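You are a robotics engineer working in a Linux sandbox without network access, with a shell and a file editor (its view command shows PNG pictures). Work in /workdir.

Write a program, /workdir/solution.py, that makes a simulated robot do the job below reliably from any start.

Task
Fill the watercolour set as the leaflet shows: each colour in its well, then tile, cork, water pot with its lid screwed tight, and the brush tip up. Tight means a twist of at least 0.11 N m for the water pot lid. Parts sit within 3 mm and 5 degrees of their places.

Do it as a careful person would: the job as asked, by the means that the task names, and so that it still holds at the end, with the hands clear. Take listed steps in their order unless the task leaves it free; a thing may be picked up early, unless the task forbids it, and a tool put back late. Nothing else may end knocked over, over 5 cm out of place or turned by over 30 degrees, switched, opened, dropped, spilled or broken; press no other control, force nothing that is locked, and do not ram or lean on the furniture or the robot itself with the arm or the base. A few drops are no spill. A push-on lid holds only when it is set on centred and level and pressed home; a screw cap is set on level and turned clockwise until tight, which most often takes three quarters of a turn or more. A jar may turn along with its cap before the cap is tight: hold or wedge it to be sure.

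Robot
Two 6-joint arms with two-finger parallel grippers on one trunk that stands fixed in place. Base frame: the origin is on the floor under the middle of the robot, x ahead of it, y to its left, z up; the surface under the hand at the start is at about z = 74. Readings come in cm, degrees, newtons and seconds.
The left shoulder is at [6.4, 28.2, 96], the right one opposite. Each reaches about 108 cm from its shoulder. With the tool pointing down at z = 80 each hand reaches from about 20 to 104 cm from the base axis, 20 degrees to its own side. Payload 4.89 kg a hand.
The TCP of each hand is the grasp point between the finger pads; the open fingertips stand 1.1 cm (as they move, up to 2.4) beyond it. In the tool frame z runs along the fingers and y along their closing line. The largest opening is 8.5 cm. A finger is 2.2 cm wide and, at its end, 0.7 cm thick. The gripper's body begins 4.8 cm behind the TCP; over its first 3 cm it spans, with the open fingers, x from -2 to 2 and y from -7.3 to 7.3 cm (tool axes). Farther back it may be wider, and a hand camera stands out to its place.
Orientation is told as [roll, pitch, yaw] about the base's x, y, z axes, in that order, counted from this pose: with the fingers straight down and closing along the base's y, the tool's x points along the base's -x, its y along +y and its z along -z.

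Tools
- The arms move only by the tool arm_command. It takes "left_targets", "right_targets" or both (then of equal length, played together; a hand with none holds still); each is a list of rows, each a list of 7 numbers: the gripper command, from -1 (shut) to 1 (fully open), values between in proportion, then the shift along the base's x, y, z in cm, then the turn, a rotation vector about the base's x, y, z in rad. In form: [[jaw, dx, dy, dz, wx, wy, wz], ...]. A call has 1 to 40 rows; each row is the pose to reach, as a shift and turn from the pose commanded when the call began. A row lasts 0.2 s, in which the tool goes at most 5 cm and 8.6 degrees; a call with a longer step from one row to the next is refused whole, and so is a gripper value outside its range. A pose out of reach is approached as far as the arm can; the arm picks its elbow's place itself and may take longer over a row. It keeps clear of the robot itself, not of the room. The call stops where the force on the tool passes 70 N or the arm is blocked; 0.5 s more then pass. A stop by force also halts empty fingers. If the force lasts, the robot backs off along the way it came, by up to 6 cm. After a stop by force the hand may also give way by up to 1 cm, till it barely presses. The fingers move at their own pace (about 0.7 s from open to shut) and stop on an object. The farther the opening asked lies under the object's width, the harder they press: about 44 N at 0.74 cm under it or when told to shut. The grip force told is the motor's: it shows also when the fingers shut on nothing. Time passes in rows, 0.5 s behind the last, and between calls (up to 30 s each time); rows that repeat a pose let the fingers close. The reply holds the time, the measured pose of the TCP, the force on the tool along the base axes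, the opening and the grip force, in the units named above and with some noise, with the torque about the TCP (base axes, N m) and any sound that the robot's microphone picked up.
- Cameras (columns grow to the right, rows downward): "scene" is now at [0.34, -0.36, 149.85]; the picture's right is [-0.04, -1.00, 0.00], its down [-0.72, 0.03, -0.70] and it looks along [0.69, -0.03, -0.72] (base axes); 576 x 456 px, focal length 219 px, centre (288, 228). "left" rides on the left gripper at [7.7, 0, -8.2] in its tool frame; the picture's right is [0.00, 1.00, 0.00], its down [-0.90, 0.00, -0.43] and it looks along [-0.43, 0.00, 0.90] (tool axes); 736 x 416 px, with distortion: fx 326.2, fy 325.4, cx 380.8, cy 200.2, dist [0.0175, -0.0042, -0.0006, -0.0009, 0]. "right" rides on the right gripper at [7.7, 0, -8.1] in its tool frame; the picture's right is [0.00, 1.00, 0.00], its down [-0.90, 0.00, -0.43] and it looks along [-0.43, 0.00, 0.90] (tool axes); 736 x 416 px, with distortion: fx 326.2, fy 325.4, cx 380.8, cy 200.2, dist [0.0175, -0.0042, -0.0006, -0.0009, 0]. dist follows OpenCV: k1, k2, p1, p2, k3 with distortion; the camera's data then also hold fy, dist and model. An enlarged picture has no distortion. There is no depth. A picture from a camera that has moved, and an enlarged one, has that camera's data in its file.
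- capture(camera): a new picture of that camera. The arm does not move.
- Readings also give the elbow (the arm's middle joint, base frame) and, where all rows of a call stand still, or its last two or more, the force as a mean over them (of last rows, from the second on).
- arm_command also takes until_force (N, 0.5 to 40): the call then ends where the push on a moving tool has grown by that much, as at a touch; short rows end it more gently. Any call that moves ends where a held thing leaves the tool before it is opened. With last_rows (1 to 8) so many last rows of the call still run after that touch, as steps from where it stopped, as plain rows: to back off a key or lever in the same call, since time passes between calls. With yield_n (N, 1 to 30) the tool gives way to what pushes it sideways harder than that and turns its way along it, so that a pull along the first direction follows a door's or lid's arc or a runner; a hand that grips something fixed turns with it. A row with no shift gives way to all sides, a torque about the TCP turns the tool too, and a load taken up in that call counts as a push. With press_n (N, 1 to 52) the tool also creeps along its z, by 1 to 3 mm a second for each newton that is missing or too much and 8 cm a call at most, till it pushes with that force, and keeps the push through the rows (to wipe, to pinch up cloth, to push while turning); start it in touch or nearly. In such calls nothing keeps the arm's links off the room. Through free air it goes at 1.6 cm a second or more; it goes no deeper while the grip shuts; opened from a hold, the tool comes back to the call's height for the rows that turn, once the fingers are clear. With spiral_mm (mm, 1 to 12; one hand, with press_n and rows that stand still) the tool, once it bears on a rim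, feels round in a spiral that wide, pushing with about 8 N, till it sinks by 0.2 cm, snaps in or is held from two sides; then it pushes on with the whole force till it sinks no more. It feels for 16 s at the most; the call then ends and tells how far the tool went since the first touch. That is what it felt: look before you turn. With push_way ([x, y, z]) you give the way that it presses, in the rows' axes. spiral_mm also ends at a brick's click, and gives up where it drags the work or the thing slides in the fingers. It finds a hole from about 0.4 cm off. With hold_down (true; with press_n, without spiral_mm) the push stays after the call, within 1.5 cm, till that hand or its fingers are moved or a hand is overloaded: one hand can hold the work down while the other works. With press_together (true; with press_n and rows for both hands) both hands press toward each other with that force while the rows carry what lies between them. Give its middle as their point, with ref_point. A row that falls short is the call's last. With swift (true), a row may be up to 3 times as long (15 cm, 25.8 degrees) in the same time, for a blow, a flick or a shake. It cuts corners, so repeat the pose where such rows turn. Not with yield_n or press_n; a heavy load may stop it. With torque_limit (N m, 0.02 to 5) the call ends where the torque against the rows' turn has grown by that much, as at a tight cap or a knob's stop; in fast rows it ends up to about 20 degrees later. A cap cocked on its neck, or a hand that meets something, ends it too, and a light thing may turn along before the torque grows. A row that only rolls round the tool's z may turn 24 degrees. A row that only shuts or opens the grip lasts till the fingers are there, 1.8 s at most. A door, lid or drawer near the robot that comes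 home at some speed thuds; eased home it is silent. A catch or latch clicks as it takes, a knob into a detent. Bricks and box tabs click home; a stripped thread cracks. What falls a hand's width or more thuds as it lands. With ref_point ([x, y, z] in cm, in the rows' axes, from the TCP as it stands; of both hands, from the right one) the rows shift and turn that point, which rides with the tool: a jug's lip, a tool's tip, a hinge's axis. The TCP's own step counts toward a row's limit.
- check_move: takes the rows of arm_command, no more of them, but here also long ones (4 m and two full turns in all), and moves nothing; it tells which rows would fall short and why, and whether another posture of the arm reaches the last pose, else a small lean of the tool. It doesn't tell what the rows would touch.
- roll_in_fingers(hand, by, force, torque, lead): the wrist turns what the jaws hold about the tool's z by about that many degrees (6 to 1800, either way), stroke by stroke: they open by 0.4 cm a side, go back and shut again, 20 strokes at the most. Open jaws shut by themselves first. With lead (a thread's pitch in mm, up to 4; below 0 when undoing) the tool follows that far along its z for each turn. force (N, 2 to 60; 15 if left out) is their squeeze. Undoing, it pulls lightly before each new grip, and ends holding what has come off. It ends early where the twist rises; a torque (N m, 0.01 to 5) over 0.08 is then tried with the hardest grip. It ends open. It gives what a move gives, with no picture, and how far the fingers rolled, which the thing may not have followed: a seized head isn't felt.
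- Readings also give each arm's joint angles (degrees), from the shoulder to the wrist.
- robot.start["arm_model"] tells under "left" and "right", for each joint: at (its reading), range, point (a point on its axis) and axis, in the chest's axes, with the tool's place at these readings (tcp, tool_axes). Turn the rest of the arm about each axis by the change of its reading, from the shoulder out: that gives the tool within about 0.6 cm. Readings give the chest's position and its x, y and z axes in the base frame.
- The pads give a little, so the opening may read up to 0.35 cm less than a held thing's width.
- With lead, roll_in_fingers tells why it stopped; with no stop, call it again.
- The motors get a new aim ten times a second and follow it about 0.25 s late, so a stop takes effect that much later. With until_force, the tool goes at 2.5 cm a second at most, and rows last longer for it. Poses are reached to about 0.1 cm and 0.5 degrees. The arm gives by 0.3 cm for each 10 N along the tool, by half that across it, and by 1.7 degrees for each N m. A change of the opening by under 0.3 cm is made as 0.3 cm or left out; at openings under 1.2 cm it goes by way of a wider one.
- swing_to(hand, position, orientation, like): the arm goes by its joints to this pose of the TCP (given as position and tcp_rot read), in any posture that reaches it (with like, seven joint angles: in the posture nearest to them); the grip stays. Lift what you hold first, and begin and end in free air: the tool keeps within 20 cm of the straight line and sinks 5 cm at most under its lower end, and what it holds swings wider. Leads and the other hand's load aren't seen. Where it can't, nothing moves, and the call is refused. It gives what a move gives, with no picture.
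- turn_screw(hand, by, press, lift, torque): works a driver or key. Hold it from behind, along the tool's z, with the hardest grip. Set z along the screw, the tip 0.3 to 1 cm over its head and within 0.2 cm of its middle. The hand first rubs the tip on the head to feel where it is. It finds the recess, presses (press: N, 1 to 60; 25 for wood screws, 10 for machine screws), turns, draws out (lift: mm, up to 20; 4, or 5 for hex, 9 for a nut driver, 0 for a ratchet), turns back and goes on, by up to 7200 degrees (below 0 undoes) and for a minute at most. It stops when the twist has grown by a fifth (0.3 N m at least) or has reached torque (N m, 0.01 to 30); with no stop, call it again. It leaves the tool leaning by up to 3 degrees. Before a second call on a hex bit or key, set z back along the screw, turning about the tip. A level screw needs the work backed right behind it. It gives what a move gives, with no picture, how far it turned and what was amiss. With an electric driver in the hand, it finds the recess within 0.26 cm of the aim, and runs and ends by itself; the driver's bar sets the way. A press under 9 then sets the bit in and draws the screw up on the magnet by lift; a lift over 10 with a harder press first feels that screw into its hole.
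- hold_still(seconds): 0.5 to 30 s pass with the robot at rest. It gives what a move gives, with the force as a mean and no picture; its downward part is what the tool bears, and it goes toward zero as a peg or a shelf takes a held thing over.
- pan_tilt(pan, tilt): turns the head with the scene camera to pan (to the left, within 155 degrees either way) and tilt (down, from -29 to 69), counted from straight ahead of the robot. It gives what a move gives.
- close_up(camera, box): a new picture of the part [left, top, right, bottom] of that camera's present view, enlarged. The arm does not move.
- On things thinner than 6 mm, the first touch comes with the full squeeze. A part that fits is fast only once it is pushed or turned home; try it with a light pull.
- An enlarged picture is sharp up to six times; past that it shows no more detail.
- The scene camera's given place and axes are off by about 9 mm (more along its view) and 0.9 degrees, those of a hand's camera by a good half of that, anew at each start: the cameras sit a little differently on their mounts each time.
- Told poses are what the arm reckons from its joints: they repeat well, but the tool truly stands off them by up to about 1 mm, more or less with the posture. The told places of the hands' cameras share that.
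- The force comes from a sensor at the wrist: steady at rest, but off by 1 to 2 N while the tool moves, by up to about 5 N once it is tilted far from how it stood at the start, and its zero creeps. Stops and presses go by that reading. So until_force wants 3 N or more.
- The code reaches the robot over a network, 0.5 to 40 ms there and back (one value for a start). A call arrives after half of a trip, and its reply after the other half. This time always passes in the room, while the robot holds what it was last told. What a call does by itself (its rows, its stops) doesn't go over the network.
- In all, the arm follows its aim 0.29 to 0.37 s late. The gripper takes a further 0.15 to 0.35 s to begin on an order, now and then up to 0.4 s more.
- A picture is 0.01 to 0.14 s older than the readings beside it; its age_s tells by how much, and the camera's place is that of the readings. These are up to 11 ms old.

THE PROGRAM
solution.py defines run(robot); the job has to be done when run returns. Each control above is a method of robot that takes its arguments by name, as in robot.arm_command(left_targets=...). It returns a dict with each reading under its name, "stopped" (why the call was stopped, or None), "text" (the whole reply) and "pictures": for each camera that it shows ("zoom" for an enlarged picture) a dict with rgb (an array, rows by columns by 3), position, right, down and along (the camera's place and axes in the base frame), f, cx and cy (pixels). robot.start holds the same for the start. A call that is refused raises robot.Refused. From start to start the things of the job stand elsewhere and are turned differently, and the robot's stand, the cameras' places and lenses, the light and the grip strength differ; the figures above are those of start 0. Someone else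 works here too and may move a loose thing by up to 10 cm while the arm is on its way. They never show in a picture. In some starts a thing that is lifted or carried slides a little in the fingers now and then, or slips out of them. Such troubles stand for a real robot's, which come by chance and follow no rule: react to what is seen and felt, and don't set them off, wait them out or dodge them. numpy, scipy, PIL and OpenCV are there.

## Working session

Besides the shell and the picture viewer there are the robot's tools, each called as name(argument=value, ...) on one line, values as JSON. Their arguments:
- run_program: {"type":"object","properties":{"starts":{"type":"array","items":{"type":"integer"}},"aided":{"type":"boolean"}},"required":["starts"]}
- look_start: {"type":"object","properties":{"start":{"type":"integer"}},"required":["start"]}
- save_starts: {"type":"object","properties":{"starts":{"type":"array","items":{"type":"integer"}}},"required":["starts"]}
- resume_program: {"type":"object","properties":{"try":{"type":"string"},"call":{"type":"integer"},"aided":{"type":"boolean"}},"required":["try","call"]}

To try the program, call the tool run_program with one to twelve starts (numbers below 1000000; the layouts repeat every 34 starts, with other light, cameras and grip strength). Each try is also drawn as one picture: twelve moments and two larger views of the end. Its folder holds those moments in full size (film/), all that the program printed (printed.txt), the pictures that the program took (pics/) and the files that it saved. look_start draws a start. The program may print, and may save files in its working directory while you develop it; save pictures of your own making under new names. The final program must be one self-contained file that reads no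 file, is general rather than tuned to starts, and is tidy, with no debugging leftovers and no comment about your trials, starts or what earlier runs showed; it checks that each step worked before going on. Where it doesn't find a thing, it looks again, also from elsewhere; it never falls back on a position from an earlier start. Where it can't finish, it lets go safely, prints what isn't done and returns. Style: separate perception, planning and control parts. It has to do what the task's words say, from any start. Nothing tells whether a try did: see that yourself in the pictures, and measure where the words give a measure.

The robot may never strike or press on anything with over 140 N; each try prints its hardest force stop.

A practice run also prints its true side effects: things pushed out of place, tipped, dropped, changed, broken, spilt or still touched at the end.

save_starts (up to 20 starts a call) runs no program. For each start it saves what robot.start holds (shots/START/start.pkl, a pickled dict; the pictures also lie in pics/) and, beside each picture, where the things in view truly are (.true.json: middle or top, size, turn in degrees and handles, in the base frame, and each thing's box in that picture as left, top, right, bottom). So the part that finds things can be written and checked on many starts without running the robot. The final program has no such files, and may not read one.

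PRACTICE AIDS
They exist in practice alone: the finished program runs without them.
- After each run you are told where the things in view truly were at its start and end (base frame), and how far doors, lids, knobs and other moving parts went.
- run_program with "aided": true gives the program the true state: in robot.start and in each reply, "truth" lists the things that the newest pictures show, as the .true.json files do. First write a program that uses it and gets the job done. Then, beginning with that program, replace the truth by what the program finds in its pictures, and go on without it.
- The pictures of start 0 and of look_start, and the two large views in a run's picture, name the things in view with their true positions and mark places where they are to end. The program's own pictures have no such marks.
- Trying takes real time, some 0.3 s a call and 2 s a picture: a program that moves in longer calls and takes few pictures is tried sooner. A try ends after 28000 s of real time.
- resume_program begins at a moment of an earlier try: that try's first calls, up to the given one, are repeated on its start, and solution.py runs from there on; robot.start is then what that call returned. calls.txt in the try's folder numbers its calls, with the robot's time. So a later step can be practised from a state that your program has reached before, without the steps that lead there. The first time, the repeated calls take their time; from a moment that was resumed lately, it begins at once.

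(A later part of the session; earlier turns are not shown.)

```bash
cd /workdir && cat src/d1_fit.py && cat dev/t43.py
```

```text
# --------------------------------------------------------------------------------------
# Perception: pictures, and fitting a shape's pose to the edges in them
# --------------------------------------------------------------------------------------

class View:
    """A picture with its camera. `mount` corrects the camera's told pose; `screens` hide what is behind them."""

    def __init__(self, picture, camera, mount, screens=()):
        self.camera, self.screens = camera, list(screens)
        self.focal, self.centre = picture["f"], np.array([picture["cx"], picture["cy"]], float)
        image = np.ascontiguousarray(picture["rgb"])
        if "dist" in picture:
            told, square = (np.array([[self.focal, 0, self.centre[0]], [0, fy, self.centre[1]], [0, 0, 1]])
                            for fy in (picture["fy"], self.focal))
            image = cv2.undistort(image, told, np.array(picture["dist"], float), None, square)
        self.centre -= 0.5
        self.image = image.astype(np.float32) / 255
        self.size = np.array(image.shape[1::-1])
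        self.told = told_pose(picture)
        self.pose = self.told @ mount
        self.blurs = {}

    @property
    def eye(self):
        return self.pose[:3, 3]

    def local(self, points):
        return (np.asarray(points, float) - self.eye) @ self.pose[:3, :3]

    def project(self, points):
        local = self.local(points)
        return self.focal * local[..., :2] / np.maximum(local[..., 2:], 1e-3) + self.centre

    def rays(self, pixels):
        flat = (np.asarray(pixels, float) - self.centre) / self.focal
        return unit(np.concatenate([flat, np.ones_like(flat[..., :1])], axis=-1) @ self.pose[:3, :3].T)

    def at_height(self, pixels, height):
        rays = self.rays(pixels)
        return self.eye + rays * (height - self.eye[2]) / np.minimum(rays[..., 2:], -1e-3)

    def scale(self, point):
        """Pixels per cm at a point."""
        return self.focal / max(self.local(point)[2], 1e-3)

    def inside(self, points, margin=3):
        pixels = self.project(points)
        return np.all((pixels >= margin) & (pixels <= self.size - 1 - margin), axis=-1)

    def blurred(self, sigma):
        if sigma not in self.blurs:
            self.blurs[sigma] = cv2.GaussianBlur(self.image, (0, 0), sigma)
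        return self.blurs[sigma]

    def sample(self, pixels, sigma=0.6):
        flat = np.asarray(pixels, np.float32).reshape(len(pixels), -1, 2)
        values = cv2.remap(self.blurred(sigma), flat, None, cv2.INTER_LINEAR, borderMode=cv2.BORDER_REPLICATE)
        return values.reshape(np.shape(pixels)[:-1] + (3,))

    def edges_of(self, shape, pose, screens=()):
        """The edges of a shape at a pose that this picture can show."""
        edges = shape.edges(carry(inverse(pose), self.eye)).moved(pose)
        return edges.only(self.inside(edges.points)).past(self.eye, self.screens + list(screens))


def told_pose(picture):
    axes = np.column_stack([picture["right"], picture["down"], picture["along"]])
    return pose_of(picture["position"], Rotation.from_matrix(axes).as_matrix())


def paste(part, whole):
    """Copies a picture into a wider one that is taken from the same place."""
    scale, size = whole["f"] / part["f"], whole["rgb"].shape[1::-1]
    shift = [whole[key] - 0.5 - scale * (part[key] - 0.5) for key in ("cx", "cy")]
    matrix = np.column_stack([scale * np.eye(2), shift])
    warped = cv2.warpAffine(part["rgb"], matrix, size, flags=cv2.INTER_CUBIC, borderMode=cv2.BORDER_REPLICATE)
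    covered = cv2.warpAffine(np.ones(part["rgb"].shape[:2], np.uint8), matrix, size, flags=cv2.INTER_NEAREST) > 0
    whole["rgb"][covered] = warped[covered]


class Matches:
    """For each edge point, the likeliest edge of the picture within `reach` pixels across it."""

    def __init__(self, view, edges, reach):
        self.view, self.points = view, edges.points
        pixels = view.project(edges.points)
        along = view.project(edges.points + 0.1 * edges.tangents) - pixels
        self.normals = unit(along[:, ::-1] * (1, -1))
        polarity = np.sign(((view.project(edges.points + 0.1 * edges.bright) - pixels) * self.normals).sum(axis=1))
        stride = 1 if reach < 8 else 2 if reach < 20 else 4
        count = int(np.ceil(reach / stride)) + 2
        offsets = np.arange(-count, count + 1) * stride
        taps = np.linspace(-1, 1, 5)[:, None] * along[:, None, None]
        grid = pixels[:, None, None] + offsets[:, None, None] * self.normals[:, None, None] + taps
        profile = view.sample(grid, 0.6 * stride).mean(axis=2)
        slope = profile[:, 2:] - profile[:, :-2]
        strength = np.linalg.norm(slope, axis=2)
        strength *= slope.sum(axis=2) * polarity[:, None] > -0.4 * strength
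        before, peak, after = strength[:, :-2], strength[:, 1:-1], strength[:, 2:]
        contrast = peak / (0.15 + profile[:, 2:-2].mean(axis=2))
        summit = 0.5 * (after - before) / np.maximum(2 * peak - before - after, 1e-9)
        offsets = offsets[2:-2] + stride * np.clip(summit, -1, 1)
        merit = contrast / (contrast + 0.12) * np.exp(-(offsets / reach) ** 2) * (peak >= before) * (peak > after)
        best = np.arange(len(pixels)), merit.argmax(axis=1)
        self.offsets = offsets[best]
        self.weights = np.clip((contrast[best] - 0.02) / 0.08, 0, 1) * (merit[best] > 0)
        self.targets = (pixels * self.normals).sum(axis=1) + self.offsets

    def linearised(self, points, origin):
        """Pixel errors of the (moved) points, and how they change with a step of the pose."""
        view = self.view
        local = view.local(points)
        errors = self.targets - (view.project(points) * self.normals).sum(axis=1)
        slant = -(self.normals * local[:, :2]).sum(axis=1) / local[:, 2]
        gradient = (np.column_stack([self.normals, slant]) * view.focal / local[:, 2:]) @ view.pose[:3, :3].T
        return errors, np.hstack([gradient, np.cross(points - origin, gradient)])


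class Fit:
    """A fitted pose, the share of the shape's edges that the pictures bear out, and how sure the pose is."""

    def __init__(self, pose, supports=(), information=None):
        self.pose, self.supports, self.information = pose, list(supports), information
        self.support = float(np.mean(supports)) if self.supports else 0.0


def leeway(shift, tilt, spin=None, rise=None):
    """Information matrix of a prior belief in a pose, from its spreads (cm, degrees)."""
    spreads = np.r_[shift, shift, rise or shift, np.radians([tilt, tilt, spin or tilt])]
    return np.diag(spreads ** -2.0)


def fit_pose(shape, guess, views, reach=0.5, prior=leeway(2.0, 30.0), screens=()):
    """Refines a pose that is within about `reach` cm, so that the shape's edges lie on those in the views."""
    pose, information = guess, prior
    for stage in (1.0, 0.7, 0.45, 0.25, 0.12, 0.0):
        matches = []
        for view in views:
            edges = view.edges_of(shape, pose, screens)
            if len(edges.points) >= 8:
                pixels = max(2.0, stage * reach * view.scale(edges.points.mean(axis=0)))
                matches.append((Matches(view, edges, pixels), pixels))
        if not matches:
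            return Fit(guess)
        back = inverse(pose)
        for tolerance in (0.7, 0.4, 0.3):
            information, pull = prior.copy(), prior @ step_between(pose, guess)
            for match, pixels in matches:
                errors, jacobian = match.linearised(carry(pose @ back, match.points), pose[:3, 3])
                weights = match.weights / (1 + (errors / (tolerance * pixels)) ** 2) ** 2 / (0.5 * pixels) ** 2
                information += jacobian.T @ (jacobian * weights[:, None])
                pull += jacobian.T @ (weights * errors)
            pose = nudged(pose, np.linalg.solve(information, pull))
    found = [edge_support(view, shape, pose, screens) for view in views]
    return Fit(pose, [share for share, count in found if count >= 8], information)


def fit_in_hand(shape, tool, in_hand, pads, view, screens):
    """The pose of a held part. It is taken to sit as before, unless it has plainly slid or pitched between the pads."""
    pivot = tool @ pose_of(pads)

    def fitted(x, z, pitch, reach, spreads):
        guess = pivot @ pose_of((x, 0, z), turn(Y, pitch)) @ inverse(pivot) @ tool @ in_hand
        change = np.kron(np.eye(2), tool[:3, :3].T)
        change[:3, 3:] = tool[:3, :3].T @ np.cross(np.eye(3), (pivot - guess)[:3, 3]).T
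        change /= np.r_[spreads[0], 0.06, spreads[1], np.radians([0.5, spreads[2], 0.5])][:, None]
        return fit_pose(shape, guess, [view], reach, change.T @ change, screens)

    steady = fitted(0, 0, 0, 0.13, (0.1, 0.03, 0.4))
    if steady.support > 0.85:
        return steady
    slides = [(0, 0)] + [turn(Z, angle + 120 * length)[:2, 0] * length
                         for length in (0.25, 0.5) for angle in range(0, 360, 60)]
    others = [(0.0, fitted(x, z, 0, 0.2, (0.25, 0.25, 4.0))) for x, z in slides]
    if max(steady.support, *(fit.support for _, fit in others)) < 0.62:
        others += [(0.1, fitted(x, z, pitch, 0.35, (0.4, 0.4, 8.0)))
                   for x, z, pitch in itertools.product((0, -0.7, 0.7), (0, 0.7), (0, -12, 12, -25, 25))]
    outline = view.edges_of(shape, steady.pose, screens).points

    def merit(option):
        penalty, fit = option
        motion = nearest_likeness(shape, fit.pose, steady.pose) @ inverse(steady.pose)
        pixels = np.abs(view.project(carry(motion, outline)) - view.project(outline)).max(initial=0)
        return fit.support - penalty - (0.12 if pixels > 4 else 0.25)

    best = max(others, key=merit)
    return best[1] if merit(best) > steady.support else steady


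def follow_slab(slab, pose, view, screens):
    """The pose of a slab that stands where it stood, or has been pushed by some millimetres."""
    prior = leeway(0.3, 0.15, spin=1.0, rise=0.05)
    best = fit_pose(slab, pose, [view], 0.3, prior, screens)
    if best.support < 0.75:
        pushes = [turn(Z, angle + 75 * length) @ X * length for length in (0.35, 0.75) for angle in range(0, 360, 60)]
        pushed = max((fit_pose(slab, shifted(pose, push), [view], 0.3, prior, screens) for push in pushes),
                     key=lambda fit: fit.support)
        if pushed.support > best.support + 0.05:
            best = fit_pose(slab, pushed.pose, [view], 0.2, prior, screens)
    return best


def edge_support(view, shape, pose, screens=()):
    """The share of a shape's edge points that lie on an edge of the picture, and their number."""
    edges = view.edges_of(shape, pose, screens)
    if len(edges.points) == 0:
        return 0.0, 0
    tolerance = max(1.0, 0.04 * view.scale(edges.points.mean(axis=0)))
    match = Matches(view, edges, 1.5 * tolerance)
    return float(np.mean(match.weights * (np.abs(match.offsets) < tolerance))), len(edges.points)
from lib2 import *
import time
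D=[d for f in sorted(glob.glob('/workdir/dev/brush_*.pkl')) for d in pickle.load(open(f,'rb'))]
def variant(leans,loose):
  def fit_in_hand(shape, tool, in_hand, pads, view, screens):
    pivot = tool @ pose_of(pads)
    def fitted(x, z, pitch, lean, reach, spreads):
        rotation = turn(Y, pitch) @ turn(np.cross(Y, in_hand[:3, 2]), lean)
        guess = pivot @ pose_of((x, 0, z), rotation) @ inverse(pivot) @ tool @ in_hand
        change = np.kron(np.eye(2), tool[:3, :3].T)
        change[:3, 3:] = tool[:3, :3].T @ np.cross(np.eye(3), (pivot - guess)[:3, 3]).T
        change /= np.r_[spreads[0], 0.06, spreads[1], np.radians([spreads[3], spreads[2], spreads[3]])][:, None]
        return fit_pose(shape, guess, [view], reach, change.T @ change, screens)
    steady = fitted(0, 0, 0, 0, 0.13, (0.1, 0.03, 0.4, 0.5))
    if steady.support > 0.85:
        return steady
    slides = [(0, 0)] + [turn(Z, angle + 120 * length)[:2, 0] * length for length in (0.25, 0.5) for angle in range(0, 360, 60)]
    others = [(0.0, fitted(x, z, 0, lean, 0.2, (0.25, 0.25, 4.0, loose))) for x, z in slides for lean in leans]
    if max(steady.support, *(fit.support for _, fit in others)) < 0.62:
        others += [(0.1, fitted(x, z, pitch, 0, 0.35, (0.4, 0.4, 8.0, loose))) for x, z, pitch in itertools.product((0, -0.7, 0.7), (0, 0.7), (0, -12, 12, -25, 25))]
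    outline = view.edges_of(shape, steady.pose, screens).points
    def merit(option):
        penalty, fit = option
        motion = nearest_likeness(shape, fit.pose, steady.pose) @ inverse(steady.pose)
        pixels = np.abs(view.project(carry(motion, outline)) - view.project(outline)).max(initial=0)
        return fit.support - penalty - (0.12 if pixels > 4 else 0.25)
    best = max(others, key=merit)
    return best[1] if merit(best) > steady.support else steady
  return fit_in_hand
V={'old':variant((0,),.5),'loose':variant((0,),2.),'leans':variant((0,2.5,-2.5),1.0)}
def err(a,b):
    d=(a-b)[:3,3]; ax=b[:3,2]; return np.linalg.norm(d-ax*(d@ax))*10,(d@ax)*10,angle_between(a[:3,2],ax)
if __name__=='__main__':
  if sys.argv[1]=='real':
    ims=[]
    for d in D[:] :
        v=mkview(d['view']); sc=[Box(*b) for b in d['screens']]; row=[]
        prior=D[[e['call']==169 and '2009' in e['run'] for e in D].index(True)]['in_hand'] if '2009' in d['run'] and d['call'] in (171,177) else d['in_hand']
        for k,f in V.items():
            t=time.time(); r=f(BRUSH,d['tool'],prior,d['pads'],v,sc); row.append(f"{k} {r.support:.2f} {fmt(step_between(prior,inverse(d['tool'])@r.pose))} {time.time()-t:.1f}s")
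            if '2009' in d['run'] and d['call']<200: ims.append(draw(v,BRUSH,r.pose,sc,k=2,half=(80,130)))
        print(d['run'][-4:],d['call'],' | '.join(row),flush=True)
    mont(ims,6,320,520)
  else:
    rng=np.random.default_rng(int(sys.argv[1])); E={k:[] for k in V}
    good=[d for d in D if not('2009' in d['run'] and d['call']<200)]
    for d in good*int(sys.argv[2]):
        v=mkview(d['view']); sc=[Box(*b) for b in d['screens']]; true=inverse(d['tool'])@d['old']
        s=unit(rng.normal(size=3))*rng.uniform(.15,.4)*(1,0,1); P=pose_of(d['pads'])
        prior=P@pose_of(s,turn(rng.normal(size=3),rng.uniform(1.5,4)))@inverse(P)@true
        for k,f in V.items():
            r=f(BRUSH,d['tool'],prior,d['pads'],v,sc); E[k].append(err(inverse(d['tool'])@r.pose,true))
    for k in V:
        e=np.abs(E[k]); print(k,'lateral mm',np.percentile(e[:,0],[50,80,100]).round(1),'along',np.percentile(e[:,1],[50,80,100]).round(1),'deg',np.percentile(e[:,2],[50,80,100]).round(1))
```

```bash
cd /workdir && cat src/a_head.py src/b_geometry.py src/c_shapes.py
```

```text
"""Fills the watercolour set as its leaflet shows.

Perception fits edge models of the parts to pictures: the head camera finds them, the hand cameras
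measure them. Planning picks an arm and a grip for each part, with a stop on the table where a part has to be
turned over or handed to the other arm. Control carries the part to its well, lines it up by sight, lowers it
by touch and checks that it sits.
"""

import functools
import itertools

import cv2
import numpy as np
from scipy.optimize import least_squares, linear_sum_assignment
from scipy.spatial.transform import Rotation

# --------------------------------------------------------------------------------------
# The job. The holder's frame has x toward its back row and y to the left; lengths are in cm.
# --------------------------------------------------------------------------------------

PAN_ROWS = {6.4: ("yellow", "orange", "red", "pink", "purple", "blue"),
            0.8: ("teal", "green", "brown", "beige", "grey", "black")}
PLACES = {colour: (x, 11.0 - 4.4 * column) for x, row in PAN_ROWS.items() for column, colour in enumerate(row)}
PLACES.update(tile=(-5.6, 8.2), cork=(-5.6, -0.2), pot=(-5.6, -6.6), brush=(-5.6, -12.2))
STEPS = ("red", "orange", "yellow", "blue", "purple", "pink", "brown", "green", "teal", "black", "grey", "beige",
         "tile", "cork", "pot", "lid", "brush")

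# Each paint as it shows beside the white of its pan.
PAINTS = {"yellow": (0.96, 0.80, 0.17), "orange": (0.92, 0.50, 0.20), "red": (0.71, 0.18, 0.20),
          "pink": (0.93, 0.51, 0.71), "purple": (0.40, 0.26, 0.61), "blue": (0.20, 0.33, 0.74),
          "teal": (0.17, 0.58, 0.62), "green": (0.28, 0.58, 0.22), "brown": (0.47, 0.29, 0.21),
          "beige": (0.86, 0.74, 0.56), "grey": (0.53, 0.54, 0.60), "black": (0.19, 0.19, 0.20)}

TABLE_HEIGHT = 74.0
BOARD_SIZE = (31.0, 80.0, 0.9)
HOLDER_SIZE = (19.0, 29.0, 2.2)
HOLDER_TOP = TABLE_HEIGHT + BOARD_SIZE[2] + HOLDER_SIZE[2]
WELL_DEPTH = 0.7
HOLE_DEPTH = 1.7
LID_TWIST = 0.11
ATTEMPTS = 16

# --------------------------------------------------------------------------------------
# Geometry. Poses are 4 x 4 matrices; lengths are in cm.
# --------------------------------------------------------------------------------------

X, Y, Z = np.eye(3)
TOOL_DOWN = np.diag([-1.0, 1.0, -1.0])


def unit(vector):
    vector = np.asarray(vector, float)
    return vector / np.maximum(np.linalg.norm(vector, axis=-1, keepdims=True), 1e-12)


def turn(axis, degrees):
    return Rotation.from_rotvec(unit(axis) * np.radians(degrees)).as_matrix()


def rotvec(rotation):
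    return Rotation.from_matrix(rotation).as_rotvec()


def pose_of(position=(0, 0, 0), rotation=None):
    pose = np.eye(4)
    pose[:3, 3] = position
    if rotation is not None:
        pose[:3, :3] = rotation
    return pose


def inverse(pose):
    back = pose[:3, :3].T
    return pose_of(-back @ pose[:3, 3], back)


def carry(pose, points):
    """Points of the pose's frame, expressed in the frame around it."""
    return np.asarray(points, float) @ pose[:3, :3].T + pose[:3, 3]


def shifted(pose, shift):
    return pose_of(pose[:3, 3] + shift, pose[:3, :3])


def nudged(pose, step):
    """The pose after a shift (step[:3]) and a turn about its own origin (step[3:])."""
    return pose_of(pose[:3, 3] + step[:3], Rotation.from_rotvec(step[3:]).as_matrix() @ pose[:3, :3])


def step_between(start, end):
    """The step that nudges the pose `start` into the pose `end`."""
    return np.r_[end[:3, 3] - start[:3, 3], rotvec(end[:3, :3] @ start[:3, :3].T)]


def gap_between(start, end):
    """Distance (cm) and angle (degrees) between two poses."""
    step = step_between(start, end)
    return np.linalg.norm(step[:3]), np.degrees(np.linalg.norm(step[3:]))


def angle_between(first, second):
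    return np.degrees(np.arccos(np.clip(unit(first) @ unit(second), -1, 1)))


def align(source, target):
    """The smallest rotation that takes one direction into another."""
    axis = np.cross(source, target)
    if np.linalg.norm(axis) < 1e-9:
        axis = np.cross(source, X if abs(unit(source)[0]) < 0.9 else Y)
    return turn(axis, angle_between(source, target))


def heading(pose):
    return np.degrees(np.arctan2(pose[1, 0], pose[0, 0]))


def levelled(pose, height=None):
    return pose_of(np.r_[pose[:2, 3], height or pose[2, 3]], turn(Z, heading(pose)))


class Box:
    """A solid block: its pose and its half sizes."""

    def __init__(self, pose, half):
        self.pose, self.half = pose, np.asarray(half, float)

    @classmethod
    def between(cls, low, high):
        low, high = np.minimum(low, high), np.maximum(low, high)
        return cls(pose_of((low + high) / 2), (high - low) / 2)

    def moved(self, pose):
        return Box(pose @ self.pose, self.half)

    def grown(self, margin):
        return Box(self.pose, self.half + margin)

    def local(self, points):
        return (points - self.pose[:3, 3]) @ self.pose[:3, :3]

    def corners(self):
        return carry(self.pose, np.array(list(itertools.product((-1, 1), repeat=3))) * self.half)

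    def distance(self, points):
        """Signed distance of points from the surface."""
        excess = np.abs(self.local(points)) - self.half
        return np.linalg.norm(np.maximum(excess, 0), axis=-1) + np.minimum(excess.max(axis=-1), 0)

    def hides(self, eye, points):
        """Which of the points lie behind the block as seen from the eye."""
        start = self.local(eye)
        way = self.local(points) - start
        way[np.abs(way) < 1e-9] = 1e-9
        first, second = (-self.half - start) / way, (self.half - start) / way
        enter, leave = np.minimum(first, second).max(axis=1), np.maximum(first, second).min(axis=1)
        return (enter < leave) & (enter < 0.999) & (leave > 0)

# --------------------------------------------------------------------------------------
# Perception: shapes, and the edges that they show to a camera
# --------------------------------------------------------------------------------------

class Edges:
    """Points on edges, each with the edge's direction and, if known, the way to its brighter side."""

    def __init__(self, points, tangents, bright):
        self.points, self.tangents, self.bright = points, tangents, bright

    @classmethod
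    def line(cls, start, end, spacing, bright=(0, 0, 0), trim=0.12):
        start, end = np.asarray(start, float), np.asarray(end, float)
        length = np.linalg.norm(end - start)
        count = max(1, int(round((length - 2 * trim) / spacing)))
        along = trim + (np.arange(count) + 0.5) / count * (length - 2 * trim)
        way = (end - start) / length
        return cls(start + along[:, None] * way, np.tile(way, (count, 1)), np.tile(bright, (count, 1)).astype(float))

    @classmethod
    def rectangle(cls, centre, size, spacing, outside=0, trim=0.12):
        """A level rectangle; `outside` is 1 if it is brighter outside and -1 if inside."""
        sides = []
        for axis, sign in itertools.product((0, 1), (-1, 1)):
            out, way = np.eye(3)[axis] * sign, np.eye(3)[1 - axis] * size[1 - axis] / 2
            middle = centre + out * size[axis] / 2
            sides.append(cls.line(middle - way, middle + way, spacing, out * outside, trim))
        return cls.join(sides)

    @classmethod
    def circle(cls, centre, radius, spacing, outside=0):
        angles = np.linspace(0, 2 * np.pi, max(12, int(2 * np.pi * radius / spacing)), endpoint=False)
        out = np.column_stack([np.cos(angles), np.sin(angles), 0 * angles])
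        return cls(centre + radius * out, np.cross(Z, out), out * outside)

    @classmethod
    def join(cls, many):
        many = [cls(*np.zeros((3, 0, 3)))] + list(many)
        return cls(*(np.vstack([getattr(edges, name) for edges in many]) for name in ("points", "tangents", "bright")))

    def only(self, keep):
        return Edges(self.points[keep], self.tangents[keep], self.bright[keep])

    def moved(self, pose):
        rotation = pose[:3, :3].T
        return Edges(carry(pose, self.points), self.tangents @ rotation, self.bright @ rotation)

    def past(self, eye, boxes):
        """The edges that none of the boxes hides."""
        keep = np.ones(len(self.points), bool)
        for box in boxes:
            keep &= ~box.hides(eye, self.points)
        return self.only(keep)


class Face:
    """A flat patch of a shape that shows in one even colour: its frame (z outward) and its size."""

    def __init__(self, centre, normal, first_axis, size, oval=False):
        self.frame = pose_of(centre, np.column_stack([first_axis, np.cross(normal, first_axis), normal]))
        self.size, self.oval = np.array(size, float), oval

    def spots(self):
        """Points well inside the patch."""
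        grid = np.array(list(itertools.product((-0.3, -0.15, 0, 0.15, 0.3), repeat=2))) * self.size
        return carry(self.frame, np.column_stack([grid, np.zeros(len(grid))]))


def bevelled(corner, normals, bevel, eye):
    """The shift from the sharp edge between two faces to the line that shows when that edge is bevelled."""
    facing = normals @ (eye - corner)
    if facing.min() > 0:
        return -bevel * normals.mean(axis=0)
    return -bevel * normals[facing.argmax() if facing.sum() > 0 else facing.argmin()]


class Block:
    """A box-shaped part with its origin in the middle of its bevelled foot."""

    folds = 2

    def __init__(self, size, bevel, bright_top=False):
        self.size = np.array(size, float)
        self.body = Box(pose_of(Z * size[2] / 2), self.size / 2)
        self.boxes = [self.body]
        self.height = size[2]
        middle = Z * size[2] / 2
        self.faces = [Face(2 * middle, Z, X, size[:2]), Face(middle + X * size[0] / 2, X, Y, size[1:]),
                      Face(middle + Y * size[1] / 2, Y, X, size[::2])]
        self.lines = []
        for first, second in ((0, 1), (0, 2), (1, 2)):
            way = np.eye(3)[3 - first - second] * self.body.half
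            for signs in itertools.product((-1, 1), repeat=2):
                normals = np.eye(3)[[first, second]] * np.array(signs)[:, None]
                centre = middle + normals.sum(axis=0) * self.body.half
                bright = -normals[0] * (bright_top and normals[1, 2] > 0)
                line = Edges.line(centre - way, centre + way, 0.3, bright)
                self.lines.append((centre, normals, bevel if normals[1, 2] < 0 else 0.02, line))

    def edges(self, eye):
        steep = unit(eye - Z * self.size[2])[2] > 0.6
        return Edges.join(
            Edges(line.points + bevelled(centre, normals, bevel, eye), line.tangents, steep * line.bright)
            for centre, normals, bevel, line in self.lines if (normals @ unit(eye - centre)).max() > 0.1)


class Pan(Block):
    """A white box with a slightly raised cake of paint."""

    def __init__(self, size, bevel, cake):
        super().__init__(size, bevel, bright_top=True)
        self.height = size[2] + cake[2]
        self.cake = Box(pose_of(Z * (size[2] + cake[2] / 2)), np.array(cake) / 2)
        self.boxes = [Box(pose_of(Z * self.height / 2), (size[0] / 2, size[1] / 2, self.height / 2))]
        self.faces = [Face(Z * self.height, Z, X, cake[:2]), Face(0 * Z, -Z, X, size[:2])] + self.faces[1:]
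        self.rim = Edges.rectangle(Z * size[2], (self.size[:2] + cake[:2]) / 2, 0.2, outside=1, trim=0.35)
        self.cake_sides = []
        for axis, sign in itertools.product((0, 1), (-1, 1)):
            out, way = np.eye(3)[axis] * sign, np.eye(3)[1 - axis] * cake[1 - axis] / 2
            foot = out * cake[axis] / 2 + Z * size[2]
            self.cake_sides.append((out, foot, Edges.line(foot - way, foot + way, 0.25, trim=0.2)))

    def edges(self, eye):
        shown = [super().edges(eye).past(eye, [self.cake])]
        rise = Z * (self.height - self.size[2])
        for out, foot, line in self.cake_sides if eye[2] > self.height else ():
            sight = unit(eye - foot)
            outward = out - sight * (sight @ out)
            lift = rise + bevelled(foot + rise, np.array([out, Z]), 0.05, eye) if sight @ out < 0 else 0
            shown.append(Edges(line.points + lift, line.tangents, line.bright + outward))
        return Edges.join(shown)


class Round:
    """A part turned about its z axis. `profile` lists (z, radius); `seams` are the entries where its shade changes."""

    folds = 24

    def __init__(self, profile, seams):
        self.profile, self.seams = np.array(profile, float), seams
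        self.height, width = self.profile[-1, 0], 2 * self.profile[:, 1].max()
        self.size = np.array([width, width, self.height])
        self.body = Box(pose_of(Z * self.height / 2), self.size / 2)
        self.rings = [Edges.circle(Z * z, radius, min(0.25, radius / 4)) for z, radius in self.profile]
        self.boxes = [Box(pose_of(Z * (z0 + z1) / 2, turn(Z, angle)), (0.97 * radius, 0.42 * radius, (z1 - z0) / 2))
                      for (z0, r0), (z1, r1) in zip(self.profile, self.profile[1:])
                      for radius in [max(r0, r1)] for angle in (0, 45, 90, 135)]
        self.faces = [Face(Z * self.height, Z, X, (width, width), oval=True)]
        rises = np.diff(self.profile, axis=0)
        self.normals = np.vstack([(0, -1), unit(rises * (1, -1)), (0, 1)])

    def edges(self, eye):
        shown = []
        for index, ring in enumerate(self.rings):
            sight = unit(eye - ring.points)
            outward = (sight * np.cross(ring.tangents, Z)).sum(axis=1)
            below, above = self.normals[index:index + 2] @ np.array([outward, sight[:, 2]])
            shown.append(ring.only((np.maximum(below, above) > 0.12) & ((below * above < 0) | (index in self.seams))))
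        azimuth, away = np.arctan2(eye[1], eye[0]), np.hypot(eye[0], eye[1])
        for (z0, r0), (z1, r1) in zip(self.profile, self.profile[1:]):
            cosine = (r0 + (r1 - r0) * (eye[2] - z0) / (z1 - z0)) / max(away, 1e-6)
            if abs(cosine) < 0.8:
                for angle in azimuth + np.array([-1, 1]) * np.arccos(cosine):
                    out = np.array([np.cos(angle), np.sin(angle), 0.0])
                    shown.append(Edges.line(r0 * out + z0 * Z, r1 * out + z1 * Z, 0.25))
        return Edges.join(shown)


class Pot(Block):
    """A square block with a round, open neck."""

    folds = 4

    def __init__(self, size, bevel, height, neck_radius, mouth_radius):
        super().__init__(size, bevel)
        self.neck = Round([(size[2], neck_radius), (height, neck_radius)], seams=[1])
        self.mouth = Edges.circle(Z * height, mouth_radius, 0.25, outside=1)
        self.boxes = [self.body] + self.neck.boxes
        self.height = height
        self.faces = [self.faces[1], Face(Z * height, Z, X, (2 * mouth_radius,) * 2, oval=True)]

    def edges(self, eye):
        body = super().edges(eye).past(eye, self.neck.boxes)
        neck = self.neck.edges(eye)
        neck = neck.only(neck.points[:, 2] > self.size[2] + 0.05).past(eye, [self.body.grown(-0.05)])
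        return Edges.join([body, neck] + ([self.mouth] if unit(eye - Z * self.height)[2] > 0.2 else []))


class Slab:
    """A flat thing with its origin in the middle of its top, marks on it, and parts that ride on it."""

    def __init__(self, size, marks=(), riders=()):
        self.size = size
        self.body = Box(pose_of(-Z * size[2] / 2), np.array(size) / 2)
        self.marks, self.riders = list(marks), list(riders)
        self.own = Edges.join([Edges.rectangle(np.zeros(3), size, 0.7)] + self.marks)

    def bearing(self, riders):
        return Slab(self.size, self.marks, riders)

    def edges(self, eye):
        parts = [shape.edges(carry(inverse(pose), eye)).moved(pose) for shape, pose in self.riders]
        owners = np.array([owner for owner, part in enumerate(parts) for _ in part.points])
        covers = [(owner, box.moved(pose)) for owner, (shape, pose) in enumerate(self.riders) for box in shape.boxes]
        riding = Edges.join(parts)
        keep = riding.points[:, 2] > 0.5
        for owner, box in covers:
            keep &= (owners == owner) | ~box.hides(eye, riding.points)
        return Edges.join([self.own.past(eye, [box.grown(0.25) for _, box in covers]), riding.only(keep)])


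PAN = Pan((4.0, 2.6, 1.4), 0.1, cake=(3.72, 2.32, 0.14))
TILE = Block((5.0, 8.6, 1.6), 0.1)
CORK = Block((5.0, 3.6, 2.2), 0.18)
POT = Pot((4.6, 4.6, 3.0), 0.14, height=4.1, neck_radius=1.8, mouth_radius=1.54)
LID = Round([(0.05, 2.14), (1.38, 2.14)], seams=[0, 1])
BRUSH = Round([(0, 0.48), (0.15, 0.635), (6.96, 0.635), (7.65, 0.49), (9.45, 0.4), (10.17, 0.45), (11.75, 0.06)],
              seams=[0, 3, 4])
KINDS = (PAN, TILE, CORK, POT, LID, BRUSH)
SHAPES = {**dict.fromkeys(PAINTS, PAN), "tile": TILE, "cork": CORK, "pot": POT, "lid": LID, "brush": BRUSH}

BOARD = Slab(BOARD_SIZE)
HOLDER = Slab(HOLDER_SIZE,
              [Edges.circle(np.r_[place, 0], 0.69, 0.15, outside=1) if name == "brush" else
               Edges.rectangle(np.r_[place, 0], SHAPES[name].size[:2] + 0.16, 0.4, outside=1)
               for name, place in PLACES.items()])


def likenesses(shape, pose):
    """All poses in which the shape looks and fits the same."""
    return [pose @ pose_of(rotation=turn(Z, 360 * fold / shape.folds)) for fold in range(shape.folds)]


def nearest_likeness(shape, pose, other):
    """The likeness of a pose that is turned least from another pose."""
    if isinstance(shape, Round):
        return pose_of(pose[:3, 3], align(other[:3, 2], pose[:3, 2]) @ other[:3, :3])
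    return min(likenesses(shape, pose), key=lambda like: gap_between(like, other)[1])


def middle_of(shape, pose):
    return carry(pose, shape.body.pose[:3, 3])


def sag_of(shape, rotation):
    """How far a shape's lowest point lies under its middle."""
    if isinstance(shape, Round):
        return abs(rotation[2, 2]) * shape.body.half[2] + np.hypot(*rotation[2, :2]) * shape.body.half[0]
    return np.abs(rotation[2]) @ shape.body.half
```

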